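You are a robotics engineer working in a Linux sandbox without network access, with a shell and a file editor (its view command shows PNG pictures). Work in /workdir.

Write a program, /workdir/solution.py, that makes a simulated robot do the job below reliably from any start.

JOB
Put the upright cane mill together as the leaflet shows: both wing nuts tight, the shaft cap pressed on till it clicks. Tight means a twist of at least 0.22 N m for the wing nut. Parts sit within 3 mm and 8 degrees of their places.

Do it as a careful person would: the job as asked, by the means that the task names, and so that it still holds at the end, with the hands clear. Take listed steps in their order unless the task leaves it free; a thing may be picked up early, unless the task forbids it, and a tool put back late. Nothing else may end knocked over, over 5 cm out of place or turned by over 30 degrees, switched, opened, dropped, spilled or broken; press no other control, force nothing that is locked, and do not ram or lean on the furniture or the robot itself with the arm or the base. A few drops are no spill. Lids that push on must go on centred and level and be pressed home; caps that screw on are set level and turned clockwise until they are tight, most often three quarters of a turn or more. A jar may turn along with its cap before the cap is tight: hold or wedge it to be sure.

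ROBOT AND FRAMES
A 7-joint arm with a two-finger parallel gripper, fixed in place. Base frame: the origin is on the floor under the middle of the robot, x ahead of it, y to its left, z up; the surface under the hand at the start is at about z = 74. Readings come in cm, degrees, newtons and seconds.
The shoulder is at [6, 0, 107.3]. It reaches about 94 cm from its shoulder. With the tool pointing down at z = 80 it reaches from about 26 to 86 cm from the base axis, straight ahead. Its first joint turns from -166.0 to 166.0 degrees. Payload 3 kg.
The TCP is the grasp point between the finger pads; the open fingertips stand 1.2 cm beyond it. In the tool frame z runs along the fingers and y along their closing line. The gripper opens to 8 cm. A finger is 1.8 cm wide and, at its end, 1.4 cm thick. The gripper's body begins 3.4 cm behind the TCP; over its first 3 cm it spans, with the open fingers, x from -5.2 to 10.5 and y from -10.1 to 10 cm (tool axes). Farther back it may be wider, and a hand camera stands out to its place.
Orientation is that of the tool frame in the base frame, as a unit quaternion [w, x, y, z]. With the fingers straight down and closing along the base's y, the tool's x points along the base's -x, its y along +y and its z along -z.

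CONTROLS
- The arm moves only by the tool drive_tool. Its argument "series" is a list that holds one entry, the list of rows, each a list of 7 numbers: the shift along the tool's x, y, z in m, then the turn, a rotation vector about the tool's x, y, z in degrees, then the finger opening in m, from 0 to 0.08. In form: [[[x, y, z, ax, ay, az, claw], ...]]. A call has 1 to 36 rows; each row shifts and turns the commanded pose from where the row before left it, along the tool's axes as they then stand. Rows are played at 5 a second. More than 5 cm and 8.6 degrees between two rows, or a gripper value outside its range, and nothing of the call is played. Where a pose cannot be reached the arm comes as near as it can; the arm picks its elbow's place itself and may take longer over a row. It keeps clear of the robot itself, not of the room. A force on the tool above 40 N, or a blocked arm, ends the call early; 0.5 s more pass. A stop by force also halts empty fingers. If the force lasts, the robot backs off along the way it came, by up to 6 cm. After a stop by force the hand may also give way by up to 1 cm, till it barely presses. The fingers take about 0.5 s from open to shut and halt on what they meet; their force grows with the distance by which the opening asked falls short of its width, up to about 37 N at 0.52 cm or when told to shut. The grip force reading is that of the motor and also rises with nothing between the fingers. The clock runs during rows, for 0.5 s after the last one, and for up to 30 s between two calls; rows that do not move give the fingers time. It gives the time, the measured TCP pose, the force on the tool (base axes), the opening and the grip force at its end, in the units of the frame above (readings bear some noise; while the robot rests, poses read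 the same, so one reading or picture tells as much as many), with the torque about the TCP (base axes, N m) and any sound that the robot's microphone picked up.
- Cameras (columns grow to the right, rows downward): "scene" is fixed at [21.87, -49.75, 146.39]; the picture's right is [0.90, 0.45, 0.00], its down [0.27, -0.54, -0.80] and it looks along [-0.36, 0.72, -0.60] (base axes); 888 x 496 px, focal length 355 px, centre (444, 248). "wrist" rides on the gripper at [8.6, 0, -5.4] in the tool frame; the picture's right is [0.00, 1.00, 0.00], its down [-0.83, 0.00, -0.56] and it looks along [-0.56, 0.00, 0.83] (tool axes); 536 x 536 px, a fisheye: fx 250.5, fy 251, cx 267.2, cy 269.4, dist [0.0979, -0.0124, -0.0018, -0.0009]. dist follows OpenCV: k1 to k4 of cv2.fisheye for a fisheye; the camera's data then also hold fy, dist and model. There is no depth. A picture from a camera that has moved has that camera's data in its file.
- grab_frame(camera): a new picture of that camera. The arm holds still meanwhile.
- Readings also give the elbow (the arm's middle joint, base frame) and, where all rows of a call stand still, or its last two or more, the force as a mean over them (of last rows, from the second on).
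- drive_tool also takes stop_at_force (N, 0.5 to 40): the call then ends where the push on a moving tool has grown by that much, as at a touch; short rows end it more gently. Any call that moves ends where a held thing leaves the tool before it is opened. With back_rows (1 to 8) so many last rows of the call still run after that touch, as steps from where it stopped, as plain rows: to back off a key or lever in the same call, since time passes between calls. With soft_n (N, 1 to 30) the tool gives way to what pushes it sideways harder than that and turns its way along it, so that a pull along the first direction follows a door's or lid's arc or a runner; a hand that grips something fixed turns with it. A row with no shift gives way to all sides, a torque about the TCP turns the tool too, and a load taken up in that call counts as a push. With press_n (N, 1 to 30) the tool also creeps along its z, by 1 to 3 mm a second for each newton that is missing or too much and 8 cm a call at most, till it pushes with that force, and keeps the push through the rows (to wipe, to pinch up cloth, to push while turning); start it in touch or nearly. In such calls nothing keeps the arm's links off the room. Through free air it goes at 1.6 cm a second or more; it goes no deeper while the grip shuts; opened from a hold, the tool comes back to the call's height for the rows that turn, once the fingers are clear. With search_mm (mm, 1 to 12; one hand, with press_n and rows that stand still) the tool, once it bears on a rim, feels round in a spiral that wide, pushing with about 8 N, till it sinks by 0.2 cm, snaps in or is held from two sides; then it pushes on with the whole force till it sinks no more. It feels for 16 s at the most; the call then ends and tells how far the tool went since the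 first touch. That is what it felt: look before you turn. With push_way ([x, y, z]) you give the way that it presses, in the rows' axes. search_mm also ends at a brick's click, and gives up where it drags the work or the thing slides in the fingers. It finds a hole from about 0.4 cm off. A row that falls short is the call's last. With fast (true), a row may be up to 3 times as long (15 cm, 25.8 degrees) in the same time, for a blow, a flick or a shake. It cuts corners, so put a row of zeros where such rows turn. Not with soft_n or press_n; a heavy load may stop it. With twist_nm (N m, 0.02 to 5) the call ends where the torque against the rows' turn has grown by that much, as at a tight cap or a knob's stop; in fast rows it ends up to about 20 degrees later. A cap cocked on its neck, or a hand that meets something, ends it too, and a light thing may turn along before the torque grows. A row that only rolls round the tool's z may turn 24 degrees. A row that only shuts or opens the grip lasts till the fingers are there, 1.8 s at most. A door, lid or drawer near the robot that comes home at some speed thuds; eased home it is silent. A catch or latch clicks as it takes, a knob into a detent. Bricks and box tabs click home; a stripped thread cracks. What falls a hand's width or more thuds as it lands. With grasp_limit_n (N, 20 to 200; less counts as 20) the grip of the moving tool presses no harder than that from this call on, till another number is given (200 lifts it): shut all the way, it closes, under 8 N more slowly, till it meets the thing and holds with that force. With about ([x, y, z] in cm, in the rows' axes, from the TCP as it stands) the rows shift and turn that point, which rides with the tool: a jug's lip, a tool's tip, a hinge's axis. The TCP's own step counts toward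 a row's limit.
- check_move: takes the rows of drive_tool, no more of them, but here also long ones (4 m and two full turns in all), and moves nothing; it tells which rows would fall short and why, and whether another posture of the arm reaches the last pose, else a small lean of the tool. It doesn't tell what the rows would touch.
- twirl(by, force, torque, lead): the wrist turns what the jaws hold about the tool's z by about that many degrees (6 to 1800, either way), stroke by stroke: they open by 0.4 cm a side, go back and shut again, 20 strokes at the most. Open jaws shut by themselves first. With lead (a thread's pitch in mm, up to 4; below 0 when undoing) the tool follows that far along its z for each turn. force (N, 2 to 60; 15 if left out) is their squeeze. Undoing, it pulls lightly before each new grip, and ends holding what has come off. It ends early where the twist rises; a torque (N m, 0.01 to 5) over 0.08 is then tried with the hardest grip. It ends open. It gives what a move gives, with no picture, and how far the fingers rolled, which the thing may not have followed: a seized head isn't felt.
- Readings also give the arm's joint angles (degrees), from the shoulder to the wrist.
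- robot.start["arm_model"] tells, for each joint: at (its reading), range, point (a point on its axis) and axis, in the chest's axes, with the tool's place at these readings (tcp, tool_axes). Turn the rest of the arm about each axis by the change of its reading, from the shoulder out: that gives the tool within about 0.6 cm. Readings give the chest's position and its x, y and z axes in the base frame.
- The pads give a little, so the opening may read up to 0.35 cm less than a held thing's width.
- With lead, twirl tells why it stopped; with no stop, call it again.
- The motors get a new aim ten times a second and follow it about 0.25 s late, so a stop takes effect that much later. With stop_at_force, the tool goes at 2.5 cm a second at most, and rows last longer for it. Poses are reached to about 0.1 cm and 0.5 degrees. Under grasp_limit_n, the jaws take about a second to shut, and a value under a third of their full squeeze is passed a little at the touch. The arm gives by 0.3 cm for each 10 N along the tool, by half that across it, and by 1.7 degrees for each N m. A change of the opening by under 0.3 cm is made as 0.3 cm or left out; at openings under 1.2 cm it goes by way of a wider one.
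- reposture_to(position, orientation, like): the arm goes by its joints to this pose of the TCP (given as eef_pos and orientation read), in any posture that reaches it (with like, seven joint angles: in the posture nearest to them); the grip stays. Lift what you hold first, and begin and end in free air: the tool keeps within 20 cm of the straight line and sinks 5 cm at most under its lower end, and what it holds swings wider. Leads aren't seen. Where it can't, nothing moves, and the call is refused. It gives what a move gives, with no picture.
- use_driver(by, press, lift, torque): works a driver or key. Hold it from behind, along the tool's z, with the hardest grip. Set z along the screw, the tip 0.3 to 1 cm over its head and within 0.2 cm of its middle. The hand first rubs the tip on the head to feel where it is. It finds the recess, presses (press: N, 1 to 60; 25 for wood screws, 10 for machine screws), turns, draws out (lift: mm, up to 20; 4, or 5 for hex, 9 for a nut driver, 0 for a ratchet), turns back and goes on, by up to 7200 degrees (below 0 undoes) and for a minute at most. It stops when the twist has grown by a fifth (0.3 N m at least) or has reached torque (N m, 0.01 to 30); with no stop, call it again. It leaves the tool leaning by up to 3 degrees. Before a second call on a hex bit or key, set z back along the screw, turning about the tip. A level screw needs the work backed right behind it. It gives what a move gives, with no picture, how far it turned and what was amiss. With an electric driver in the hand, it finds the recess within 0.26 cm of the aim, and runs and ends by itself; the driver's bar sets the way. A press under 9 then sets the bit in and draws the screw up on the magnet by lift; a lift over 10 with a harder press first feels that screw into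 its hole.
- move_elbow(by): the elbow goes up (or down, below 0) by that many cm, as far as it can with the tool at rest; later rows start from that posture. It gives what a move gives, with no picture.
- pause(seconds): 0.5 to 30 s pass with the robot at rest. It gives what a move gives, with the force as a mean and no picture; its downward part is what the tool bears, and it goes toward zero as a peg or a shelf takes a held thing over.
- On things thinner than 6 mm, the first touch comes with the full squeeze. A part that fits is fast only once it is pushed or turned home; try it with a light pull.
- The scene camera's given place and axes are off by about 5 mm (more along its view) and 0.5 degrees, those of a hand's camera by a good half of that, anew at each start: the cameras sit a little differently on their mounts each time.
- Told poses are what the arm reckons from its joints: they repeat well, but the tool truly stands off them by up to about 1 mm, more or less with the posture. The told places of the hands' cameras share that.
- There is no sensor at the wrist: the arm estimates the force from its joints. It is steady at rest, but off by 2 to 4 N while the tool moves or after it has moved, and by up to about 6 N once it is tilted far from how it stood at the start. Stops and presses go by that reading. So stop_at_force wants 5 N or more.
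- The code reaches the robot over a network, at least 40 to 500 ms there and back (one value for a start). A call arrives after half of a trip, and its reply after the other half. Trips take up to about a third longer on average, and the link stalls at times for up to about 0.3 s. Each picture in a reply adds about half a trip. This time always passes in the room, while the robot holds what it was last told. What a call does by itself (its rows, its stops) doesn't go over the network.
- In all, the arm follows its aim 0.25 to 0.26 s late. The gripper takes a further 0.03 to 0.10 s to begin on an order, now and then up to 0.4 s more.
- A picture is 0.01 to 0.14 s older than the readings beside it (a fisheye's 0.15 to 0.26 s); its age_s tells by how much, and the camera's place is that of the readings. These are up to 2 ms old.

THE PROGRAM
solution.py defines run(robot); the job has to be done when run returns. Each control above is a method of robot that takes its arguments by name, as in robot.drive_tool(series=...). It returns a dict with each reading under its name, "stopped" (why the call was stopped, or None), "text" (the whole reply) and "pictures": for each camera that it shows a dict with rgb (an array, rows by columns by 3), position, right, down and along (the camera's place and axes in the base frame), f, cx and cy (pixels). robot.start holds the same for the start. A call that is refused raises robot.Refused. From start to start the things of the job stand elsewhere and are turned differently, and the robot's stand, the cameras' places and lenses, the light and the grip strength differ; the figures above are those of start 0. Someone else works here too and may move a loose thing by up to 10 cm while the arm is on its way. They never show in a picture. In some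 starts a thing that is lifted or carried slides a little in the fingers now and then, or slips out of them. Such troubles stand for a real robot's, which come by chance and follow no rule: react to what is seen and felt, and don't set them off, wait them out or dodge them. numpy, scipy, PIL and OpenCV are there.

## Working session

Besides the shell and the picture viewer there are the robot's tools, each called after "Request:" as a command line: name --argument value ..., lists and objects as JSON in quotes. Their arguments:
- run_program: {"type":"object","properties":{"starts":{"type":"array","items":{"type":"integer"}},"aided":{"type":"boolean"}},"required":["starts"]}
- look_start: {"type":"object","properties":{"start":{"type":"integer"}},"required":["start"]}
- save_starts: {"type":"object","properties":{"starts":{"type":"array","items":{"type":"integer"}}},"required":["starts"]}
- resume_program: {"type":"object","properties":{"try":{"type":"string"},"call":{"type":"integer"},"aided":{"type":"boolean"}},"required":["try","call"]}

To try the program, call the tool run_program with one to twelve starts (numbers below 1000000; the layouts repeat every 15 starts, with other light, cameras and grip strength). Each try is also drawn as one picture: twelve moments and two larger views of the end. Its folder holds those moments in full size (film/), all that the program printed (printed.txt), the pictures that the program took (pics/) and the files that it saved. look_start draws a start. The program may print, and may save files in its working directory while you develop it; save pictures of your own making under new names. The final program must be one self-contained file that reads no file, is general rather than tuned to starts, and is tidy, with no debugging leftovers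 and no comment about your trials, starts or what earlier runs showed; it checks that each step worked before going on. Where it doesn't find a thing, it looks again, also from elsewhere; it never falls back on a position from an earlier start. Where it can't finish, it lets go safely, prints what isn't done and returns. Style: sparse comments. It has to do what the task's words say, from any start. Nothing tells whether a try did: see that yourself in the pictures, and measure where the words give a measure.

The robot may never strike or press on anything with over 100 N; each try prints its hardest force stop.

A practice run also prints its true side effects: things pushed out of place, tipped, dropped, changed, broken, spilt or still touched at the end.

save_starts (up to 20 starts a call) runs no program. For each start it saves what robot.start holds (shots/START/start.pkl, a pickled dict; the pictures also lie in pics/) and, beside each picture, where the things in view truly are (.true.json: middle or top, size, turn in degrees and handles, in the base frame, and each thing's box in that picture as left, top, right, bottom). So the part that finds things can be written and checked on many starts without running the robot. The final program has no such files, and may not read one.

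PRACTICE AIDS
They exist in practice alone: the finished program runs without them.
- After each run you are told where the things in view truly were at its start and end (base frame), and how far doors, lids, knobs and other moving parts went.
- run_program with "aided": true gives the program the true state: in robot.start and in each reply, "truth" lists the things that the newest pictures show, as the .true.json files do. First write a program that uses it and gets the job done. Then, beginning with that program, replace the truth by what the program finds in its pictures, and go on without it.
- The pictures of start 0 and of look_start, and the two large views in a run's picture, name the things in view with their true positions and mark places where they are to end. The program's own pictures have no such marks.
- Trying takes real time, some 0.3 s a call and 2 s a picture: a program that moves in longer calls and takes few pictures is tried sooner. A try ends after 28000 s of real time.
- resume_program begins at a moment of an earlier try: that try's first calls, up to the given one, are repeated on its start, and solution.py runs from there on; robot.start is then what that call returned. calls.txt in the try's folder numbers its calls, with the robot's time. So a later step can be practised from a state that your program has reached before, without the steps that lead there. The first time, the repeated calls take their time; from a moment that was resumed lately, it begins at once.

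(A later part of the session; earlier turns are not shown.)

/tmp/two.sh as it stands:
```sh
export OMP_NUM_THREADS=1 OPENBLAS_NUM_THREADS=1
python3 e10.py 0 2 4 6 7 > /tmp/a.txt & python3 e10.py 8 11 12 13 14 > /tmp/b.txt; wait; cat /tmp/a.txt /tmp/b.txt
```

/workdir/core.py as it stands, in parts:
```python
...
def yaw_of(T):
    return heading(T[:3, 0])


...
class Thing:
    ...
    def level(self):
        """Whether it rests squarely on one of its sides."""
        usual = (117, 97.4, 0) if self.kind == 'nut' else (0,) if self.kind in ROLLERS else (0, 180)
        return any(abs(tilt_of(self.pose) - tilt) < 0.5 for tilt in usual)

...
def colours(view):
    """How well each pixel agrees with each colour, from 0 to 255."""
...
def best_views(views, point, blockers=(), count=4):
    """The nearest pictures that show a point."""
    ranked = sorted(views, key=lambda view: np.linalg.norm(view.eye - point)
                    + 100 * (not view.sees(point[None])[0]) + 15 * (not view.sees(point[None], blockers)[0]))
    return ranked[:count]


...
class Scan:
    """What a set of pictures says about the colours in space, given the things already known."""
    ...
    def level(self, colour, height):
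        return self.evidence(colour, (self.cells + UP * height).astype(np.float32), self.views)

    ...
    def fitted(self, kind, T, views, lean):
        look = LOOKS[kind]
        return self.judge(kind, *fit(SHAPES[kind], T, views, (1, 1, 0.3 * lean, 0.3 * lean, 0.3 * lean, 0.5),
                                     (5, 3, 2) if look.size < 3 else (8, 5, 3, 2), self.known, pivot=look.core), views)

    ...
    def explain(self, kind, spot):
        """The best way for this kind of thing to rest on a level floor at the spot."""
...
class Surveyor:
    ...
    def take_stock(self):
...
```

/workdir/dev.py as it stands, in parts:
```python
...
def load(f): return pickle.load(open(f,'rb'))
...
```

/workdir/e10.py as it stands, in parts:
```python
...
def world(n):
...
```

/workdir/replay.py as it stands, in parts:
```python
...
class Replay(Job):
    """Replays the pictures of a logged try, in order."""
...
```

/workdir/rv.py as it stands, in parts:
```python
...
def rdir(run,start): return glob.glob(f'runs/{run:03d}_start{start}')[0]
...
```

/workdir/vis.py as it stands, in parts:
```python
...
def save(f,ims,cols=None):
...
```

```bash
cd /workdir && awk '$1>=440 && $1<=712' runs/034_start97/log.txt | cut -c1-190
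```

```text
 441     travel [-62.   2.  23. 148.  -1.  30. -38.] for [-39.   2.  -0. 148.   0.  31. -39.] off 0.08 0.5 
 441     [(array([ 47.7, -28.2,  74.8]), 97, '1.29 0.49'), (array([ 47.7, -28.2,  74.8]), 96, '1.30 0.50'), (array([ 47.7, -28.2,  74.8]), 97, '1.30 0.50')]
 441   close (array([ 47.7, -28.2,  74.8]), 97, '1.29 0.49') view 44
 441 mount long from [66.6 58.4 78.9]
 455     travel [  21.   65.   47.   56.  -56.   58. -142.] for [  45.   55.   -0.   59.   -8.   47. -157.] off 0.30 0.2 
 457     elbow [  34.   57.   20.   58.  -28.   50. -150.] off 0.29 0.3 
 457   seen long moved [-0.08 -0.05  0.  ] turn [ 0.    0.   -2.16] share 0.59 colour 0.72
 457   plan cost 0.8 tilt 20>20 [  46.   59.   -1.   59.   -9.   43. -154.]
 461   close [-0.02 -0.    0.  ] [0. 0. 0.] 0.55 view 46
 465   grip 1.09 for 1.10 off [ 0.06 -0.04 -0.03]
 469    ! stopped in row 4: the held thing left the tool; the commanded pose is now the measured one [] [66.5  58.15 98.09] [ 0.  -0.4  0.5] 0.0
 469 TROUBLE stopped on the way: stopped in row 4: the held thing left the tool; the commanded pose is now the measured one | stopped in row 4: the held thing left the tool; the commanded po
 469   lost view 47
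 469 looking for the long near [66.5 58.2 98.1]
 474     travel [ 24.  37.  14.  79.   5.  56. -58.] for [ 34.  37.   0.  78.  15.  57. -63.] off 0.03 0.2 
 478     travel [60. 36. -9. 81. -8. 55. 57.] for [ 53.  35.  -0.  81. -14.  56.  60.] off 0.12 0.3 
 478   16.0 (array([66.4, 58.1, 78.9]), 0, '1.62 0.61')
 482     travel [ 61.  44. -10.  84.  -7.  43.  58.] for [ 53.  43.  -0.  84. -17.  45.  64.] off 0.15 0.3 
 485     travel [ 29.  36.  12. 100.  -4.  31. -19.] for [ 40.  35.   0. 100.   9.  31. -27.] off 0.17 0.2 
 485     [(array([66.4, 58.2, 78.9]), 0, '1.50 0.48'), (array([66.4, 58.2, 79. ]), 0, '1.63 0.61'), (array([66.4, 58.2, 79. ]), 0, '1.63 0.61')]
 485   close (array([66.4, 58.2, 79. ]), 0, '1.53 0.61') view 51
 485 mount long from [66.4 58.2 79. ]
 492     travel [45. 54. -0. 60. -9. 48. 26.] for [45. 54. -0. 60. -9. 48. 26.] off 0.09 0.2 
 492   seen long moved [-0.    0.02  0.  ] turn [0.   0.   0.89] share 0.61 colour 0.74
 492   plan cost 0.8 tilt 20>20 [46. 59. -1. 61. -8. 42. 25.]
 496   close [0.01 0.02 0.  ] [0. 0. 0.] 0.55 view 53
 499   grip 1.1 for 1.10 off [ 0.01 -0.01 -0.04]
 508     travel [ -10.   17.   25.  113.   -2.   72. -164.] for [  14.   15.    0.  113.    5.   72. -169.] off 0.08 0.2 
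 508   in hand [ 0.08 -0.   -0.08] [ 0.08 -0.64 -0.25] 0.52/0.54 w 1.09 view 54
 508   aim bush [-0.04  0.08] dz 0.00 share 0.52
 512   lowered [0.01 0.02 0.08] F [-1.6  0.   3.3] 
 516   confirm [-0.06  0.02  0.  ] -0.0 0.57  view 55
 516 mount short from [47.3 18.6 79. ]
 520     travel [  -6.    1.   30.  146.   -2.   32. -168.] for [  24.    1.    0.  146.   -0.   32. -169.] off 0.04 0.3 
 520   seen short moved [-0.04 -0.01  0.  ] turn [ 0.   -0.   -0.69] share 0.61 colour 0.57
 520   plan cost 0.3 tilt 0>0 [  24.   11.   -0.  147.   -0.   23. -168.]
 524   close [0.03 0.01 0.  ] [0. 0. 0.] 0.61 view 57
 527   grip 1.58 for 1.55 off [ 0.02  0.01 -0.03]
 534     travel [-11.   9.  32. 127.  -7.  46. -99.] for [  21.    8.   -0.  126.    0.   46. -104.] off 0.06 0.6 
 534   in hand [0.06 0.   0.05] [-0.01  0.89 -0.02] 0.53/0.58 w 1.58 view 58
 534   aim bush [ 0.13 -0.03] dz -0.00 share 0.70
 540   lowered [-0.01  0.    0.56] F [-1.9 -0.1 -1.1] stopped in row 2: the force on the tool changed by as much a
 540   stuck view 59
 558   felt: the tool went since the first touch: [0.03, 0.0, -0.17]
 559   lowered [-0.02 -0.11  0.38] F [-2.1  1.4 -1.2] stopped in row 2: the force on the tool changed by as much a
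 562   confirm [-0.09 -0.    0.  ] -0.6 0.66  view 60
 562 fetch short from [66.5 50.9 76.4]
 599     travel [ 35.  66.   9.  55. -15.  55.  45.] for [40. 66. -0. 56. -4. 54. 42.] off 0.15 0.2 
 599   seen short moved [-0.04 -0.03 -0.09] turn [-30.54  -2.6   -0.17] share 0.48 colour 0.83
 599   plan cost 4.0 tilt 8>6 [41. 68. -1. 56. -5. 50. 42.]
 602   close [ 0.01 -0.   -0.02] [ 0.01  0.13 -0.  ] 0.46 view 62
 609   grip 4.82 for 4.86 off [ 0.03  0.02 -0.02]
 622     travel [-41.  41.   0. 105.   7.  30. -48.] for [-41.  41.   1. 105.   7.  30. -48.] off 0.31 0.1 
 622   in hand [0.07 0.   0.18] [-0.    0.72  0.39] 0.65/0.64 w 4.82 view 63
 624   lowered [0.04 0.01 0.13] F [-1.3  0.2  0. ] 
 627 mount short from [ 55.3 -42.7  76.4]
 633     travel [-28.  60.  -9.  60.  -9.  85. -33.] for [-34.  60.  -0.  60. -17.  86. -30.] off 0.07 0.2 
 633   seen short moved [ 0.04 -0.08  0.17] turn [-30.21  -0.09   0.42] share 0.39 colour 0.96
 633   plan cost 1.5 tilt 31>60 [-33.  67.  -1.  55. -16.  84. -30.]
 639   close [ 0.03  0.01 -0.02] [-0.52 -0.05 -0.  ] 0.44 view 65
 643   grip 1.8 for 1.67 off [-0.01  0.04 -0.04]
 655     travel [ -15.   49.   33.   74.   -9.  122. -161.] for [   8.   44.    0.   75.    5.  121. -175.] off 0.25 0.5 
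 655   in hand [-0.25 -0.04  0.16] [  1.72 -12.6   -3.05] 0.24/0.36 w 1.58 view 66
 656   in hand [ 0.09 -0.05 -0.06] [0.03 0.29 0.03] 0.27/0.28 w 1.58 view 67
 656   aim bush [0.   0.08] dz 0.01 share 0.76
 663   lowered [0.01 0.03 0.62] F [-0.3  2.8 -4.3] stopped in row 2: the force on the tool changed by as much a
 663   stuck view 68
 680   felt: the tool went since the first touch: [0.03, -0.05, -0.06]
 682   lowered [ 0.01 -0.05  0.5 ] F [-0.8  2.7 -2.7] stopped in row 2: the force on the tool changed by as much a
 685    !  ['heard: thud, thud'] [57.24  8.84 94.21] [-1.5  2.9 -2.5] 2.59
 685   confirm [-0.04 -0.01  0.  ] 0.0 0.16 heard: thud, thud view 69
 692     travel [ -21.    6.   31.  132.   -4.   43. -107.] for [  10.    5.    0.  132.    0.   43. -110.] off 0.10 0.3 
 699     travel [-18.   5.  28. 132.  -4.  43.  73.] for [ 10.   5.   0. 132.   0.  43.  70.] off 0.08 0.3 
 699   confirm again [ 0.03 -0.    0.  ] 0.3 0.10
 699 looking for the short near [57.1  9.  83.4]
 702     travel [-18.   0.  28. 130.   0.  50.  70.] for [ 10.  -0.   0. 130.   0.  50.  70.] off 0.05 0.3 
 708     travel [ -41.   17.   38.  110.    2.   65. -124.] for [  -6.   14.    0.  110.   13.   66. -132.] off 0.05 0.3 
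 710     elbow [ -41.   17.   38.  110.    2.   65. -124.] off 0.05 0.3 
 710   16.0 (array([47.5, 20.6, 78.9]), 0, '0.80 0.07')
```

View /workdir/runs/034_start96/film.png

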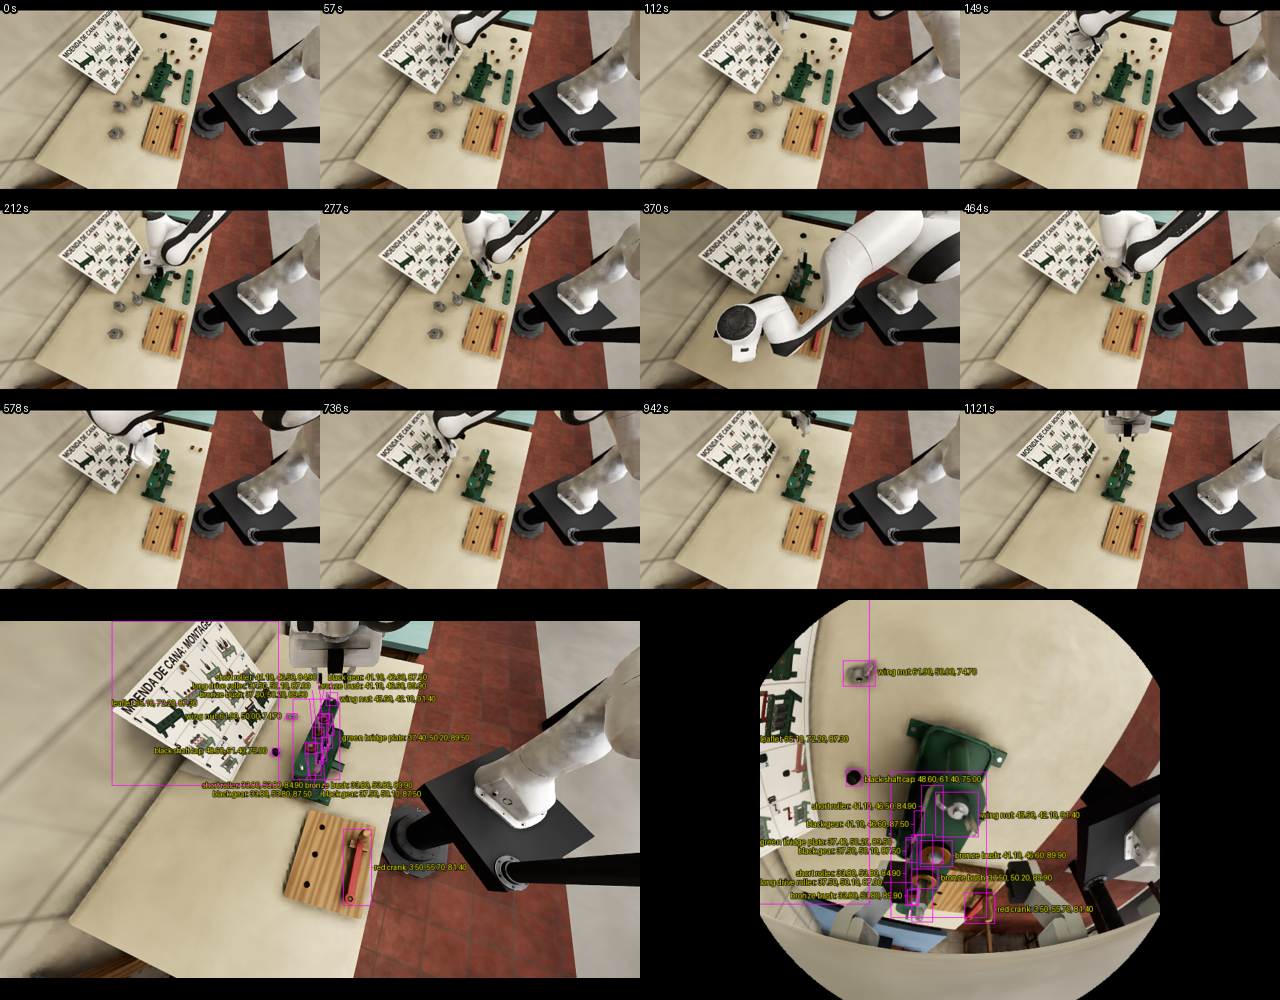

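```bash
cd /workdir && cat src/d_find.py
```

```text
# ---------------------------------------------------------------- finding the things

def rests(*tilts):
    return tuple((rest if isinstance(rest, tuple) else (rest, 0),) for rest in tilts)


# A rest is a tilt about x and a roll about y. Rests come in groups that are tried together, the usual one first.
Look = collections.namedtuple('Look', 'colours core size rests period')
ROLLER_RESTS = rests(0, 90) + tuple(tuple((tilt, 0) for tilt in range(low, low + 20, 4)) for low in (6, 26, 46, 66))
LOOKS = {'frame': Look(('green', 'print'), (0, 0, 3), 6.0, rests(0), 360),
         'leaflet': Look(('print', 'steel', 'green', 'black', 'bronze', 'red'), (0, 4, 5), 10.0, rests(0), 360),
         'rack': Look(('bronze', 'black', 'print'), (0, 0, 2.6), 6.0, rests(0), 360),
         'crank': Look(('red', 'bronze'), (6.5, 0, 2.9), 3.5, rests(0, (0, 9.9), 90, -90), 360),
         'plate': Look(('green',), (0, 0, 0.7), 6.0, rests(0), 180),
         'gear': Look(('black', 'steel'), (0, 0, 1.1), 1.5, rests(0, 180, 90), 180),
         'bush': Look(('bronze', 'black', 'red'), (0, 0, 1.4), 0.9, rests(0, 180, 90, 70), 0),
         'cap': Look(('black', 'steel'), (0, 0, 1.0), 0.7, rests(0, 180, 90), 0),
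         'long': Look(('steel', 'black'), (0, 0, 5), 1.6, ROLLER_RESTS, 60),
         'short': Look(('steel', 'black'), (0, 0, 5), 1.6, ROLLER_RESTS, 60),
         'nut': Look(('steel',), (0, 0, 1.2), 0.9, rests(117, 0, (97.6, 13.1), (97.6, -13.1)), 180)}
ROLLERS, FIXTURES = ('long', 'short'), ('frame', 'leaflet', 'rack')
BITS = {'green': 1, 'bronze': 2, 'red': 4, 'black': 8, 'steel': 16, 'table': 32, 'print': 64, 'any': 128}
CELL = 0.4


class Thing:
    def __init__(self, kind, pose, score=0.0, share=0.0):
        self.kind, self.shape, self.pose, self.score, self.share = kind, SHAPES[kind], pose, score, share
        self.first_pose, self.seated, self.tight, self.failures, self.drags = pose, False, False, [], 0

    @property
    def core(self):
        return apply(self.pose, LOOKS[self.kind].core)

    @property
    def level(self):
        """Whether it rests squarely on one of its sides."""
        usual = (117, 97.4, 0) if self.kind == 'nut' else (0,) if self.kind in ROLLERS else (0, 180)
        return any(abs(tilt_of(self.pose) - tilt) < 0.5 for tilt in usual)

    @property
    def lying(self):
        return self.kind != 'nut' and tilt_of(self.pose) > 40

    @property
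    def fallen(self):
        """Whether it has to be set upright before it can go in."""
        return self.lying and self.kind not in ROLLERS + ('plate',)

    @property
    def sure(self):
        usual = abs(tilt_of(self.pose) - LOOKS[self.kind].rests[0][0][0]) < 3
        return usual and self.score > (1.35 if LOOKS[self.kind].colours[0] == 'steel' else 1.05)


def best_of(things):
    return max(filter(None, things), key=lambda thing: thing.score, default=None)


def ramp(x, zero, one):
    return np.clip((x - zero) / (one - zero), 0, 1)


def tones(view):
    """Redness, blueness and brightness on a log scale."""
    red, green, blue = np.log(cv2.GaussianBlur(view.rgb.astype(np.float32), (0, 0), 0.8) + 6).transpose(2, 0, 1)
    return np.dstack([red - green, blue - green, (red + green + blue) / 3])


def table_tone(views):
    """The commonest bright colour under the camera."""
    disc = np.vstack([ring(r, 8 * r) for r in range(2, 30)])
    found = []
    for view in views:
        points = disc + [*view.eye[:2], TABLE]
        found.append(view.sample(view.project(points[view.sees(points)]), tones(view)))
    found = np.vstack(found)
    found = found[found[:, 2] > np.percentile(found[:, 2], 40), :2]
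    counts, reds, blues = np.histogram2d(*found.T, 100, [(-0.5, 0.5), (-0.7, 0.3)])
    i, j = np.unravel_index(ndimage.gaussian_filter(counts, 1.5).argmax(), counts.shape)
    return np.median(found[np.linalg.norm(found - [reds[i], blues[j]], axis=1) < 0.06], 0)


def closed(image, pixels):
    return cv2.morphologyEx(image, cv2.MORPH_CLOSE, np.ones((pixels, pixels)))


def colours(view):
    """How well each pixel agrees with each colour, from 0 to 255."""
    if view.colours is None:
        red, blue, light = (tones(view) - [*view.rig.tone, 0]).astype(np.float32).transpose(2, 0, 1)
        plain = light[(np.abs(red) < 0.06) & (np.abs(blue) < 0.06) & (light > 4.2)]
        light = light - (np.median(plain) if len(plain) else 5.0)
        cool = blue - 0.15 * np.maximum(light, -1)
        detail = ramp(np.abs(light - cv2.GaussianBlur(light, (0, 0), 1.6)), 0.015, 0.04)
        found = {'green': ramp(red, -0.15, -0.3) * ramp(blue, 0.2, 0.1),
                 'bronze': ramp(blue - 0.1 * light, -0.1, -0.25) * ramp(red, -0.05, 0.05),
                 'red': ramp(red + 0.5 * blue, 0.4, 0.65),
                 'black': ramp(light, -0.7, -1.1) * ramp(blue, -0.1, 0.03) * ramp(np.abs(red), 0.35, 0.2)}
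        dull = 1 - cv2.dilate(np.max([*found.values(), ramp(light, -0.7, -1)], 0), np.ones((7, 7)))
        mirroring = 0.8 * dull * cv2.erode(closed(detail, 7), np.ones((3, 3)))
        found['steel'] = np.maximum(mirroring, ramp(cool, 0.03, 0.09) * ramp(np.abs(red + 0.03), 0.25, 0.15) * ramp(light, -1.6, -1.1))
        found['table'] = ramp(np.abs(cool), 0.09, 0.05) * ramp(np.abs(red), 0.13, 0.08) * ramp(light, -1, -0.7)
        found['print'] = closed(detail, 17)
        view.colours = {name: np.round(255 * shown).astype(np.uint8) for name, shown in found.items()}
    return view.colours


def silhouette(view, shape, T):
    mask = np.zeros(view.rgb.shape[:2], np.uint8)
    faces = np.vstack([solid.faces for solid in shape.solids])
    t = np.arange(4)[:, None] / 4
    rims = (faces[:, :, None] * (1 - t) + np.roll(faces, -1, 1)[:, :, None] * t).reshape(len(faces), -1, 3)
    for rim in np.round(view.project(apply(T, rims))).astype(np.int32):
        cv2.fillPoly(mask, [rim], 1)
    return mask


def grown(mask, pixels):
    kernel = cv2.getStructuringElement(cv2.MORPH_ELLIPSE, (2 * abs(pixels) + 1,) * 2)
    return (cv2.dilate if pixels > 0 else cv2.erode)(mask.astype(np.uint8), kernel) > 0


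@functools.lru_cache(None)
def resting(kind, tilt, roll=0):
    """The pose on the floor z = 0 with the thing's core over the origin."""
    T = ry(roll) @ rx(tilt) @ shift(-np.array(LOOKS[kind].core))
    return raised(T, -apply(T, SHAPES[kind].corners)[:, 2].min())


@functools.lru_cache(None)
def probes(kind):
    """Points of a thing that show its colour, and points beside it that do not."""
    shape, inside, beside = SHAPES[kind], SHAPES[kind].points, np.zeros((0, 3))
    if kind == 'leaflet':
        card = np.array([(x, y, 0) for x in range(-24, 25, 4) for y in (-4, -2, 2, 5, 9, 14)])
        points, on = np.maximum(apply(rx(62), card), [-99, -99, 0]), (np.abs(card[:, 0]) < 21) & (card[:, 1] > 0)
        return points[on], points[~on]
    if kind in ('frame', 'rack', 'plate'):
        level = np.mgrid[-15:15.1:1.5, -12:12.1:1.5, 0:1].reshape(3, -1).T + UP * 0.8 * LOOKS[kind].core[2]
        distance = shape.distance(level)
        return level[(distance < 0) & (shape.distance(level * [1.3, 1.3, 1]) > -0.1)], level[(distance > 0.6) & (distance < 2.6)]
    if kind in ('long', 'short'):
        axis = np.arange(0.5, 17, 0.6)[:, None] * UP
        drum = np.vstack([ring(2.0, 8, z) for z in (2.4, 5, 7.5)])
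        return np.vstack([drum, axis[shape.distance(axis) < 0]]), axis[shape.distance(axis) > 0.5]
    if kind == 'crank':
        inside = inside[(inside[:, 2] < 3.4) & (inside[:, 0] < 13)]
    inside = inside[np.random.default_rng(0).permutation(len(inside))[:60]]
    return inside + 0.12 * unit(LOOKS[kind].core - inside), beside


def best_views(views, point, blockers=(), count=4):
    """The nearest pictures that show a point."""
    ranked = sorted(views, key=lambda view: np.linalg.norm(view.eye - point)
                    + 100 * (not view.sees(point[None])[0]) + 15 * (not view.sees(point[None], blockers)[0]))
    return ranked[:count]


def longness(T, views, blockers):
    """Over 0 where a roller's shaft goes on past the tip of a short one."""
    return (edge_share(SHAPES['long'], T, views, blockers, ('tip wall', 'tipend', 'drive side'))
            - edge_share(SHAPES['short'], T, views, blockers, ('tipend',)))


def refit(thing, views, blockers, doubt=0.25):
    """Fits a thing anew to close pictures, its turn too; doubt is how far off it may be. Gives the edges' share."""
    kind, shape, T, core = thing.kind, thing.shape, thing.pose, LOOKS[thing.kind].core
    turning = 0 if thing.level and not LOOKS[kind].period else 12 if LOOKS[kind].size < 2 else 1.5
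    lean = 0 if thing.level else 1
    T = align(shape, T, views, (doubt, doubt, 0.1 * lean, 10 * doubt * lean, 10 * doubt * lean, turning), blockers, pivot=core)
    freedom = (1, 1, 0.2 * lean, 0.3 * lean, 0.3 * lean, turning / 12)
    T, share = fit(shape, T, views, freedom, (3, 2, 1.5), blockers, pivot=core)
    if kind == 'gear' or kind in ROLLERS:
        turns = np.arange(7) * 360 / TEETH if kind == 'gear' else np.arange(-30, 30, 5)
        T = T @ rz(max(turns, key=lambda turn: edge_share(shape, T @ rz(turn), views, blockers, ('hex', 'drive'))))
    thing.pose = T
    return share


class Scan:
    """What a set of pictures says about the colours in space, given the things already known."""

    def __init__(self, views, cells, allowed):
        """cells is a grid of points on the table; things are looked for over the allowed ones."""
        self.views, self.cells, self.allowed, self.trust = views, cells, allowed, {}
        for view in views:
            pixels = np.mgrid[1.5:view.rgb.shape[0]:4, 1.5:view.rgb.shape[1]:4][::-1].transpose(1, 2, 0)
            seen = view.sees((view.eye + 60 * view.rays(pixels)).reshape(-1, 3)).reshape(pixels.shape[:2])
            nearness = np.clip(38 / np.linalg.norm(view.on_level(pixels, TABLE) - view.eye, axis=-1), 0.6, 1.7) ** 2
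            self.trust[view] = (grown(seen, -2) * nearness).astype(np.float32)
        self.known, self.marks = [], {view: np.zeros(view.rgb.shape[:2], np.uint8) for view in views}
        self.colour, self.layers = None, {}

    def add(self, kind, T):
        """Marks the pixels that a thing explains: those of its own colours, and its blurred outline."""
        bits = sum(BITS[colour] for colour in LOOKS[kind].colours)
        self.known, self.marks, self.layers = self.known + [(SHAPES[kind], T)], dict(self.marks), {}
        for view in self.views:
            mask = silhouette(view, SHAPES[kind], T)
            outer, inner = grown(mask, 3), grown(mask, -2)
            self.marks[view] = self.marks[view] | outer * np.uint8(bits + BITS['any']) | (outer & ~inner) * np.uint8(BITS['steel'])

    def layer(self, view, colour):
        """The colour and its weight in one picture."""
        if colour != self.colour:
            self.colour, self.layers = colour, {}
        if view not in self.layers:
            shown, marks = colours(view)[colour] / np.float32(255), self.marks[view]
            weight = cv2.resize(self.trust[view], marks.shape[::-1]) * (marks & BITS[colour] == 0)
            weight *= np.where(marks > 0, np.maximum(shown, 0.1), 1)
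            self.layers[view] = (1e4 * np.dstack([shown * weight, weight])).astype(np.uint16)
        return self.layers[view]

    def evidence(self, colour, points, views):
        """From 1 where all pictures show the colour to 0 where none does."""
        total = sum(view.sample(view.project(points), self.layer(view, colour)) / np.float32(1e4) for view in views)
        return (total[..., 0] + 0.09) / (total[..., 1] + 0.3)

    def level(self, colour, height):
        return self.evidence(colour, (self.cells + UP * height).astype(np.float32), self.views)

    def table_outline(self):
        top = ndimage.binary_opening((self.level('table', 0) > 0.65) & self.allowed, iterations=3)
        labels, _ = ndimage.label(top)
        sizes = np.bincount(labels[top], minlength=2)
        return self.cells[sizes[labels] > 0.15 * sizes.max()]

    def spot(self, kind, floor, allowed):
        """Where most of the thing's colour is left unexplained."""
        look = LOOKS[kind]
        heights = {round(apply(resting(kind, *rest), look.core)[2] / 1.3) * 1.3 for group in look.rests for rest in group}
        seen = allowed * np.max([ndimage.gaussian_filter(
            ramp(self.level(look.colours[0], floor + height), 0.35, 1) * self.allowed,
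            look.size / CELL) for height in heights], 0)
        return self.cells.reshape(-1, 3)[seen.argmax()] + UP * floor if seen.max() > 0.02 else None

    def match(self, kind, poses, views):
        inside, beside = probes(kind)
        points = apply_all(poses, np.vstack([inside, beside]))
        if LOOKS[kind].size < 1.55:
            around = ring(np.hypot(*inside[:, :2].T).max() + 1.2, 16)
            points = np.hstack([points, (poses @ [*LOOKS[kind].core, 1])[:, None, :3] + around])
        seen = self.evidence(LOOKS[kind].colours[0], points, views)
        return (seen[:, :len(inside)].sum(1) - seen[:, len(inside):].sum(1)) / len(inside)

    def guess(self, kind, spot, group, yaws, views):
        """The pose near a spot that covers most of the thing's colour."""
        look, random, count = LOOKS[kind], np.random.default_rng(0), 240
        ways = np.array([resting(kind, *rest) for rest in group])
        spread = np.array([0.6 * look.size, 0.6 * look.size, 25, len(ways) / 3])
        tries = np.c_[random.normal(0, spread[0], (count, 2)), random.uniform(*yaws, count), random.uniform(0, len(ways), count)]
        for shrink in (0.6, 0.35, 0.2, 0.1, 0):
            poses = np.tile(np.eye(4), (count, 1, 1))
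            poses[:, :3, :3] = Rotation.from_rotvec(tries[:, 2:3] * UP, degrees=True).as_matrix()
            poses[:, :3, 3] = spot + np.c_[tries[:, :2], np.zeros(count)]
            poses = poses @ ways[np.clip(tries[:, 3].astype(int), 0, len(ways) - 1)]
            order = np.argsort(-self.match(kind, poses, views))
            tries = np.repeat(tries[order[:count // 20]], 20, 0) + random.normal(0, 1, (count, 4)) * spread * shrink
        return poses[order[0]]

    def overlap(self, kind, T):
        """How deep a thing would reach into the known ones or the table; below 0 it would float."""
        points = apply(T, SHAPES[kind].points[::2])
        return max([TABLE - points[:, 2].min()] + [-shape.distance(apply(inv(at), points)).min() for shape, at in self.known
                                                   if shape is not SHAPES['leaflet'] and gap(at, T) < 32])

    def judge(self, kind, T, share, views):
        """A thing at that pose, scored by its colour, its edges and how well it would rest and show there."""
        score = self.match(kind, T[None], views)[0] + share
        if kind in ROLLERS:
            score += longness(T, views, self.known) * (0.4 if kind == 'long' else -0.4)
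        if kind not in FIXTURES:
            shown = sorted(view.sees(apply(T, probes(kind)[0]), self.known).mean() for view in views)[-2:]
            score -= ramp(abs(self.overlap(kind, T)), 0.4, 0.9) + 0.6 * ramp(np.mean(shown), 0.45, 0.1)
        return Thing(kind, T, score, share)

    def fitted(self, kind, T, views, lean):
        look = LOOKS[kind]
        return self.judge(kind, *fit(SHAPES[kind], T, views, (1, 1, 0.3 * lean, 0.3 * lean, 0.3 * lean, 0.5),
                                     (5, 3, 2) if look.size < 3 else (8, 5, 3, 2), self.known, pivot=look.core), views)

    def variants(self, roller, views):
        """A roller's colour shows poorly how it lies or leans, so its edges are asked too."""
        flat = abs(tilt_of(roller.pose) - 90) < 0.5
        spread = (2, 2, 0, 0, 0, 12) if flat else (0.6, 0.6, 0.3, 10, 10, 4)
        T = align(roller.shape, roller.pose, views, spread, self.known, pivot=(0, 0, 7))
        return [self.fitted(roller.kind, T, views, float(not flat))] if tilt_of(T) > 4 else []

    def explain(self, kind, spot):
        """The best way for this kind of thing to rest on a level floor at the spot."""
        look, found = LOOKS[kind], []
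        views = best_views(self.views, spot + UP * 2, self.known, 5 if look.size < 3 else 7)
        for group in look.rests:
            for yaws in ((0, 90), (90, 180), (180, 270), (270, 360)) if look.size > 3 else ((0, 180), (180, 360)):
                T, lean = self.guess(kind, spot, group, yaws, views), float(len(group) > 1)
                found.append(self.fitted(kind, T, views, lean))
                found[-1].score += 0.08 * (group == look.rests[0])
                if kind in ROLLERS:
                    found += self.variants(found[-1], views)
            if best_of(found).score > 1.45:
                break
        return best_of(found)

    def aloft(self, kind, heights):
        """The point in space that shows most of the thing's colour unexplained, or None."""
        look = LOOKS[kind]
        seen = np.array([ramp(self.level(look.colours[0], height), 0.35, 1) * self.allowed for height in heights])
        seen = ndimage.gaussian_filter(seen, np.array([1 / (heights[1] - heights[0]), 1 / CELL, 1 / CELL]) * min(look.size, 2))
        k, i, j = np.unravel_index(seen.argmax(), seen.shape)
        return self.cells[i, j] + UP * heights[k] if seen.max() > 0.05 else None

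    def anyhow(self, kind, point):
        """The best way for this kind of thing to hang or lean near a point in space."""
        look, shape, random = LOOKS[kind], SHAPES[kind], np.random.default_rng(0)
        views, turns = best_views(self.views, point, self.known, 3), Rotation.random(160, random_state=0)
        places, found = np.tile(point, (len(turns), 1)), []
        for shrink in (1, 0.7, 0.4, 0.2):
            tried = np.repeat(places, 12, 0) + random.normal(0, 0.4 * look.size * shrink, (12 * len(turns), 3))
            turned = Rotation.from_rotvec(random.normal(0, 0.3 * shrink * (look.size > 1.55), tried.shape)) * turns[np.arange(len(tried)) // 12]
            poses = np.tile(np.eye(4), (len(tried), 1, 1))
            poses[:, :3, :3], poses[:, :3, 3] = turned.as_matrix(), tried - turned.apply(look.core)
            scores = self.match(kind, poses, views)
            best = scores.reshape(-1, 12).argmax(1) + np.arange(0, len(tried), 12)
            places, turns = tried[best], turned[best]
        for T in poses[best[np.argsort(-scores[best])[:100 if look.size < 1.55 else 20]]]:
            found.append(fit(shape, T, views, (1, 1, 1, 1.5, 1.5, 1.5), (7, 5, 3), self.known, pivot=look.core))
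        found = sorted(found, key=lambda pair: -pair[1] - 0.5 * self.match(kind, pair[0][None], views)[0])[:6]
        return best_of(self.polish(kind, T) for T, _ in found)

    def polish(self, kind, T):
        look, views = LOOKS[kind], best_views(self.views, apply(T, LOOKS[kind].core), self.known)
        T = align(SHAPES[kind], T, views, (0.2, 0.2, 0.2, *[8 / max(look.size, 1)] * 3), self.known, pivot=look.core)
        return self.judge(kind, *fit(SHAPES[kind], T, views, FREE, (3, 2, 2), self.known, pivot=look.core), views)

    def on_axis(self, kind, place, rise):
        """The best way for this kind of thing to stand in a place or up to that far over it."""
        look, found = LOOKS[kind], []
        views = best_views(self.views, apply(place, look.core), self.known)
        for height, turn in itertools.product(np.arange(0, rise + 0.5, 0.8), range(0, 180, 20) if kind == 'nut' else (0, 12)):
            T, share = fit(SHAPES[kind], raised(place, height) @ rz(turn), views, (0.2, 0.2, 0.5, 0, 0, 0.7), blockers=self.known)
            found.append(Thing(kind, T, self.match(kind, T[None], views)[0] + share + 0.08 * (height == 0), share))
        return best_of(found)

    def search(self, kinds, floor=0.0):
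        """The likeliest things of one kind, or rollers of both; some may be missing."""
        before, allowed, found = (self.known, self.marks), self.allowed.copy(), []
        for _ in range(len(kinds) + 4):
            spot = self.spot(kinds[0], floor, allowed)
            if spot is None or sum(best_of(ways.values()).score > 1.35 for ways in found) == len(kinds):
                break
            ways = {kind: self.explain(kind, spot) for kind in set(kinds)}
            best = best_of(ways.values())
            allowed &= np.linalg.norm((self.cells - spot)[..., :2], axis=-1) > LOOKS[best.kind].size + 1
            if best.score > 0.8:
                found.append(ways)
                self.add(best.kind, best.pose)
        (self.known, self.marks), self.layers = before, {}
        found = sorted(found, key=lambda ways: -best_of(ways.values()).score)[:len(kinds)]
        things = max(([ways[kind] for ways, kind in zip(found, order)] for order in set(itertools.permutations(kinds))),
                     key=lambda things: sum(thing.score for thing in things))
        for thing in things:
            self.add(thing.kind, thing.pose)
        return things
```

```bash
cd /workdir && cat src/c_vision.py; cat e27.py; cat replay.py; cat two.sh
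```

```text
# ---------------------------------------------------------------- pictures and model fitting

def camera_pose(picture):
    T = shift(picture['position'])
    axes = np.array([picture['right'], picture['down'], picture['along']], float).T
    T[:3, :3] = Rotation.from_matrix(axes).as_matrix()
    return T


class View:
    """One picture. A wrist picture follows rig.mount, the calibrated place of the camera on the tool."""

    def __init__(self, picture, rig=None, opening=8.0):
        self.picture, self.rgb = picture, np.ascontiguousarray(picture['rgb'])
        self.focal = self.fx, self.fy = float(picture['f']), float(picture.get('fy', picture['f']))
        self.centre = self.cx, self.cy = float(picture['cx']), float(picture['cy'])
        self.dist = [float(k) for k in picture['dist']] if picture.get('model') == 'fisheye' else None
        self.told, self.rig, self.opening = camera_pose(picture), rig, opening
        lab = cv2.cvtColor(self.rgb.astype(np.float32) / 255, cv2.COLOR_RGB2Lab)
        lab[..., 0] = 20 * np.sqrt(lab[..., 0] + 4)
        self.lab, self.colours = cv2.GaussianBlur(lab, (0, 0), 0.6), None

    @property
    def tool(self):
        return self.told @ inv(self.rig.told_mount)

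    @property
    def pose(self):
        return self.told if self.rig is None else self.tool @ self.rig.mount

    @property
    def eye(self):
        return self.pose[:3, 3]

    def _stretch(self, angle):
        k, square = self.dist, angle * angle
        return 1 + square * (k[0] + square * (k[1] + square * (k[2] + square * k[3])))

    def project(self, points):
        pose, points = self.pose, np.asarray(points)
        x, y, z = np.tensordot(pose[:3, :3].T.astype(points.dtype), points - pose[:3, 3].astype(points.dtype), (1, -1))
        if self.dist is None:
            scale = 1 / np.maximum(z, 1e-3)
        else:
            r = np.sqrt(x * x + y * y) + 1e-9
            angle = np.minimum(np.arctan2(r, z), 1.5)
            scale = angle * self._stretch(angle) / r
        return np.stack([self.cx + self.fx * scale * x, self.cy + self.fy * scale * y], -1)

    def rays(self, pixels):
        xy = (np.asarray(pixels, float) - self.centre) / self.focal
        r = np.linalg.norm(xy, axis=-1, keepdims=True) + 1e-9
        angle = np.arctan(r)
        if self.dist is not None:
            for _ in range(8):
                angle = r / self._stretch(angle)
        return np.concatenate([xy / r * np.sin(angle), np.cos(angle)], -1) @ self.pose[:3, :3].T

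    def on_level(self, pixels, z):
        rays = self.rays(pixels)
        return self.eye + rays * (z - self.eye[2]) / np.minimum(rays[..., 2:], -1e-3)

    def inside(self, pixels, margin=4):
        height, width = self.rgb.shape[:2]
        ok = ((pixels >= margin) & (pixels < np.array([width, height]) - 1 - margin)).all(-1)
        if self.dist is not None:
            ok &= np.linalg.norm((pixels - self.centre) / self.focal, axis=-1) < 1.17
        return ok

    def hand(self):
        if self.rig is None:
            return []
        return [(PALM, self.tool)] + [(FINGER, T) for T in finger_poses(self.tool, self.opening)]

    def sees(self, points, blockers=(), past_hand=False):
        seen = self.inside(self.project(points))
        for shape, T in [*([] if past_hand else self.hand()), *blockers]:
            back = inv(T)
            seen[seen] = ~shape.hides(apply(back, points[seen]), apply(back, self.eye))
        return seen

    def grain(self):
        """The way that the colour changes, as a vector at twice its angle; its length is under 127."""
        dy, dx = np.gradient(self.lab, axis=(0, 1))
        parts = np.dstack([(dx * dx - dy * dy).sum(2), 2 * (dx * dy).sum(2), (dx * dx + dy * dy).sum(2)])
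        return np.round(127 * parts[..., :2] / (parts[..., 2:] + 6)).astype(np.int8)

    def sample(self, pixels, image=None):
        flat = pixels.reshape(len(pixels), -1, 2).astype(np.float32)
        out = cv2.remap(self.lab if image is None else image, flat, None, cv2.INTER_LINEAR,
                        borderMode=cv2.BORDER_REPLICATE)
        return out.reshape(pixels.shape[:-1] + out.shape[2:])


def visible_edges(shape, T, view, blockers=(), only=None):
    points, tangents, tags = shape.contour(apply(inv(T), view.eye))
    points, tangents = apply(T, points), tangents @ T[:3, :3].T
    keep = view.sees(points, blockers, shape is PAD_MARKS) & (np.abs((unit(points - view.eye) * tangents).sum(1)) < 0.97)
    if only:
        keep &= np.array([tag.startswith(only) for tag in tags], bool)
    return points[keep], tangents[keep], tags[keep]


def match_edges(view, points, tangents, reach):
    """For each edge point: its miss in pixels, the miss's gradient in space, and a weight."""
    pixels = view.project(points)
    jacobian = np.stack([(view.project(points + 0.01 * e) - pixels) / 0.01 for e in np.eye(3)], -1)
    along = unit((jacobian @ tangents[..., None])[..., 0])
    across = along[:, ::-1] * [1, -1]
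    steps = np.arange(-reach - 1, reach + 1.01, 0.5)
    line = pixels[:, None] + steps[:, None] * across[:, None]
    colour = np.mean([view.sample(line + k * along[:, None]) for k in (-1, 0, 1)], 0)
    slope = np.linalg.norm(colour[:, 2:] - colour[:, :-2], axis=-1)
    inner, steps = slope[:, 1:-1], steps[2:-2]
    peaks = np.where((inner >= slope[:, :-2]) & (inner > slope[:, 2:]), inner, 0)
    best = (np.sqrt(peaks) * np.exp(-(steps / reach) ** 2)).argmax(1)
    rows = np.arange(len(points))
    left, top, right = (slope[rows, best + k] for k in range(3))
    miss = steps[best] + 0.25 * np.clip((left - right) / np.minimum(left - 2 * top + right, -1e-6), -1, 1)
    strength = peaks[rows, best]
    return miss, (across[:, None] @ jacobian)[:, 0], strength ** 2 / (strength ** 2 + 25)


def edge_share(shape, T, views, blockers=(), only=None):
    """The share of the visible edges that the pictures show; near pictures count for more."""
    found, total = 0.0, 1e-9
    for view in views:
        points, tangents, _ = visible_edges(shape, T, view, blockers, only)
        if len(points):
            miss, _, weight = match_edges(view, points, tangents, 2)
            nearness = min(1.5, 25 / np.linalg.norm(view.eye - points.mean(0)))
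            found, total = found + nearness * weight @ np.exp(-miss ** 2), total + nearness * len(points)
    return found / total


FLAT = (1, 1, 0, 0, 0, 1)
SLIDE = (1, 1, 0, 0, 0, 0)
FREE = (1, 1, 1, 1, 1, 1)


def fit(shape, T, views, freedom=FLAT, reaches=(5, 3, 2, 1.5), blockers=(), only=None, axes=None, pivot=(0, 0, 0)):
    """Moves a pose onto the edges in the pictures and tells what share of them it explains.

    freedom scales the expected shifts (0.5 cm) and turns (10 degrees) along the given axes.
    """
    axes = np.eye(3) if axes is None else axes[:3, :3]
    scale = np.array(freedom) * np.repeat([0.5, np.radians(10)], 3)
    total, share = np.zeros(6), 0.0
    for reach in reaches:
        terms = []
        for view in views:
            points, tangents, _ = visible_edges(shape, T, view, blockers, only)
            if len(points):
                terms.append((points, *match_edges(view, points, tangents, reach)))
        if sum(len(term[0]) for term in terms) < 10:
            return T, 0.0
        points, miss, gradient, weight = (np.concatenate(column) for column in zip(*terms))
        centre = apply(T, pivot)
        A = np.hstack([gradient @ axes, np.cross(points - centre, gradient) @ axes]) * scale
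        step = np.zeros(6)
        for _ in range(6):
            w = weight / (1 + ((miss - A @ step) / (0.3 * reach)) ** 2)
            step = np.linalg.solve((A.T * w) @ A + 4 * np.eye(6), (A.T * w) @ miss - 4 * total)
        total += step
        share = float(np.mean(weight * np.exp(-(miss - A @ step) ** 2)))
        step *= scale
        T = shift(axes @ step[:3]) @ spin(axes @ np.degrees(step[3:]), centre) @ T
    return T, share


def align(shape, T, views, spread, blockers=(), axes=None, pivot=(0, 0, 0), only=None):
    """Searches round a pose for the one whose edges run most like those in the pictures.

    spread holds the shifts (cm) and turns (degrees) to try along the given axes.
    """
    axes, random, count = np.eye(3) if axes is None else axes[:3, :3], np.random.default_rng(0), 300
    centre, tries, score = apply(T, pivot), np.zeros((count, 6)), np.zeros(count)
    poses, spread = np.tile(T, (count, 1, 1)), np.array(spread, float)
    for blur, shrink in ((4, 1), (4, 0.6), (3, 0.4), (2, 0.3), (2, 0.2), (1, 0.12), (1, 0.06)):
        best, order = poses[score.argmax()], np.argsort(-score)
        tries = np.repeat(tries[order[:count // 15]], 15, 0)
        tries += random.normal(0, shrink, (count, 6)) * spread * (np.arange(count) % 15 > 0)[:, None]
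        poses = np.tile(np.eye(4), (count, 1, 1))
        poses[:, :3, :3] = Rotation.from_rotvec(tries[:, 3:] @ axes.T, degrees=True).as_matrix()
        poses[:, :3, 3] = centre + tries[:, :3] @ axes.T - poses[:, :3, :3] @ centre
        poses, score, total = poses @ T, np.zeros(count), 1e-9
        for view in views:
            points, tangents, _ = visible_edges(shape, best, view, blockers, only)
            if len(points):
                stride = len(points) // 150 + 1
                ends = apply(inv(best), np.vstack([points[::stride], (points + 0.02 * tangents)[::stride]]))
                a, b = np.split(view.project(apply_all(poses, ends)), 2, 1)
                x, y = np.moveaxis(unit(b - a), -1, 0)
                grain = view.sample(a, cv2.GaussianBlur(view.grain / np.float32(127), (0, 0), blur))
                score += stride * (grain[..., 0] * (y * y - x * x) - 2 * grain[..., 1] * x * y).sum(1)
                total += len(points)
        score = score / total - 0.004 * ((tries / np.maximum(spread, 1e-9)) ** 2).sum(1)
    return poses[score.argmax()]


def find_pads(rig, views):
    """Shifts the camera's mount so that the finger pads lie where the mean of the pictures shows them."""
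    mean = View({**views[0].picture, 'rgb': np.mean([view.rgb for view in views], 0).astype(np.uint8)}, rig)
    tries = [fit(PAD_MARKS, mean.tool @ shift(offset), [mean], (1, 1, 1, 0, 0, 0), (3, 2, 1.5))
             for offset in cuboid(*[(-0.5, -0.25, 0, 0.25, 0.5)] * 3)]
    pads = max(tries, key=lambda found: found[1] - 0.1 * gap(found[0], mean.tool))[0]
    rig.mount = inv(pads) @ mean.tool @ rig.mount


def calibrate(rig, views, things, fingers=True, reaches=(8, 6, 4, 3, 2, 2, 1.5, 1.5)):
    """Fits the wrist camera's mount together with the poses of [shape, pose] things that stand level."""
    size = 6 + 4 * len(things)
    prior = np.diag([1 / 0.3 ** 2] * 3 + [1 / np.radians(0.4) ** 2] * 3 + [1, 1, 1e5, 10] * len(things))
    total = np.zeros(size)
    for reach in reaches:
        blocks = []
        for view in views:
            tool = view.tool
            targets = [(k, shape, T) for k, (shape, T) in enumerate(things)]
            targets += [(None, PAD_MARKS, tool)] * (fingers and view.opening > 7.9)
            for k, shape, T in targets:
                others = [thing for i, thing in enumerate(things) if i != k]
                points, tangents, _ = visible_edges(shape, T, view, others)
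                if not len(points):
                    continue
                miss, gradient, weight = match_edges(view, points, tangents, reach)
                A = np.zeros((len(points), size))
                A[:, :3] = -gradient @ tool[:3, :3]
                A[:, 3:6] = -np.cross(points - view.eye, gradient) @ tool[:3, :3]
                if k is not None:
                    A[:, 6 + 4 * k:9 + 4 * k] = gradient
                    A[:, 9 + 4 * k] = np.cross(points - T[:3, 3], gradient)[:, 2]
                blocks.append((A, miss, weight))
        A, miss, weight = (np.concatenate(column) for column in zip(*blocks))
        step = np.zeros(size)
        for _ in range(6):
            w = weight / (1 + ((miss - A @ step) / (0.3 * reach)) ** 2)
            step = np.linalg.solve((A.T * w) @ A + prior, (A.T * w) @ miss - prior @ total)
        total += step
        rig.mount = shift(step[:3]) @ spin(np.degrees(step[3:6]), rig.mount[:3, 3]) @ rig.mount
        for thing, move in zip(things, step[6:].reshape(-1, 4)):
            thing[1] = shift(move[:3]) @ thing[1] @ rz(np.degrees(move[3]))
    return float(np.mean(weight * np.exp(-(miss - A @ step) ** 2)))

# first-pass regression over all logged surveys
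from replay import *
import sys
cv2.setNumThreads(1)
class P(Replay):
    def make_sure(s,kinds,views,inspected): raise StopIteration
ds=sorted(d[:-10] for d in glob.glob('runs/*/world.pkl') if not d.startswith(('runs/025','runs/028')))
best={int(d.split('start')[1])%15:d for d in ds if not d.endswith(('031_start68','031_start74','031_start73','029_start38','033_start93'))}
ds=[d for d in ds if d>='runs/030']
if len(sys.argv)>2: ds=[rdir(*map(int,a.split(':'))) for a in sys.argv[1:]]
else: ds=ds[int(sys.argv[1])::2]
for d in ds:
    j=P(d); n=int(d.split('start')[1])%15; ref=[(k,apply(T,LOOKS[k].core)) for k,T,_,_ in load(best[n]+'/world.pkl')['things'] if k!='nut']
    ref+=[('nut',np.array(t['centre'])) for t in truth(n) if 'nut' in t['name']]
    try: j.take_stock()
    except StopIteration: pass
    out=[]
    for k,c in ref:
        t=min((t for t in j.world.things if t.kind==k),key=lambda t:np.linalg.norm(t.core-c),default=None)
        e=np.linalg.norm(t.core-c) if t else 99
        if e>0.6 or not t.sure and k!='nut': out.append('%s %.1f/%.2f'%(k[:4],e,t.score if t else 0)+('!!' if e>1.5 else ''))
    print(d[5:].replace('_start',':'),' '.join(out),flush=True)
from rv import *
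import resource,time
class Replay(Job):
    """Replays the pictures of a logged try, in order."""
    def __init__(s,d):
        n=int(d.split('start')[1]); s.d=d; s.k=0; W=load(d+'/world.pkl'); s.W=W
        s.kin=Kinematics(load(f'shots/{n%15}/start.pkl')); s.kin.__dict__.update(W.get('kin',{})); s.world=World(s.kin); s.held=None
        s.arm=Rig0(); s.arm.told_mount=W['told_mount']; s.arm.mount=W['told_mount'].copy(); s.arm.average_mount=lambda:None
    def next(s):
        s.k+=1; p=load(f'{s.d}/v{s.k:03d}.pkl'); v=View(p,s.arm,p['grip']); v.n=s.k; return v
    def find_bearing(s): return s.W['bearing']
    def sweep(s): return [s.next() for _ in range(7)]
    def inspect(s,point,count=2,lowest=15): return [s.next() for _ in range(count)]
    def note(s,t): print(t)
if __name__=='__main__':
    import sys,cProfile,pstats
    cv2.setNumThreads(1)
    j=Replay(rdir(*map(int,sys.argv[1:3]))); print('base MB',resource.getrusage(0).ru_maxrss//1024, 'cpu',time.process_time())
    pr=cProfile.Profile(); pr.runcall(j.take_stock)
    print('views',j.k,'MB',resource.getrusage(0).ru_maxrss//1024,'cpu',time.process_time())
    pstats.Stats(pr).sort_stats('cumtime').print_stats(22)
#!/bin/bash
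export OMP_NUM_THREADS=1 OPENBLAS_NUM_THREADS=1
(python3 $1 0 > /tmp/a.txt 2>&1 & python3 $1 1 > /tmp/b.txt 2>&1; wait); cat /tmp/a.txt /tmp/b.txt | sort
```

```bash
cd /workdir && rm -f v/a.png && cat > e37.py <<'E'
from replay import *
import sys
cv2.setNumThreads(1)
np.set_printoptions(precision=2,suppress=True,linewidth=200)
d=rdir(34,96); j=Replay(d)
class Stop(Exception): pass
orig=Scan.search
def search(s,kinds,floor=0.0):
    if kinds==['leaflet']:
        ims=[]
        for v in s.views:
            c=colours(v); im=np.hstack([v.rgb,np.dstack([c['print']]*3)]); ims.append(cv2.resize(im,(640,320)))
        lv=s.level('print',5.2)*s.allowed
        ims.append(cv2.resize((np.dstack([lv,lv,s.allowed*0.5])*255).astype(np.uint8),(640,320)))
        save('v/a.png',ims,2)
        allowed=s.allowed.copy()
        for _ in range(4):
            spot=s.spot('leaflet',0,allowed)
            if spot is None: break
            b=s.explain('leaflet',spot); print(spot,b.core,yaw_of(b.pose),b.score,b.share)
            allowed&=np.linalg.norm((s.cells-spot)[...,:2],axis=-1)>11
        for r in ('033_start81','032_start81','031_start81'):
            pass
        ref=[T for k,T,_,_ in load(sorted(glob.glob('runs/*_start6/world.pkl')+glob.glob('runs/*_start81/world.pkl'))[-1])['things'] if k=='leaflet'][0]
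        views=best_views(s.views,ref[:3,3],s.known,7)
        b=s.fitted('leaflet',ref,views,0); print('ref',b.core,yaw_of(b.pose),b.score,b.share)
        raise Stop
    return orig(s,kinds,floor)
Scan.search=search
try: j.take_stock()
except Stop: pass
E
python3 e37.py; grep -h " leaflet \[" runs/03*/log.txt | awk '{print $NF}' | sort -n | tr '\n' ' '
```

```text
[62.83 61.72 74.  ] [59.08 66.95 79.  ] -47.392597910113096 1.2332898 0.5307772353740409
[54.92 69.45 74.  ] [59.07 66.96 79.  ] -47.39861288081894 1.2333031 0.5303788011374377
[70.75 53.99 74.  ] [59.07 66.96 79.  ] -47.39629609984395 1.2333597 0.5302983389259222
[44.47 73.1  74.  ] [59.08 66.95 79.  ] -47.39072491902905 1.2332705 0.5307924673091221
ref [59.1  66.97 79.  ] -47.38577670080668 1.1464225 0.5315856419251902
0.97 1.09 1.15 1.17 1.19 1.20 1.20 1.21 1.22 1.23 1.23 1.24 1.24 1.24 1.25 1.26 1.27 1.31 1.32 1.32 1.32 1.34 1.34 1.35 1.35 1.35 1.35 1.35 1.36 1.37 1.38 1.38 1.38 1.40 1.41 1.43 1.47 1.48 
```

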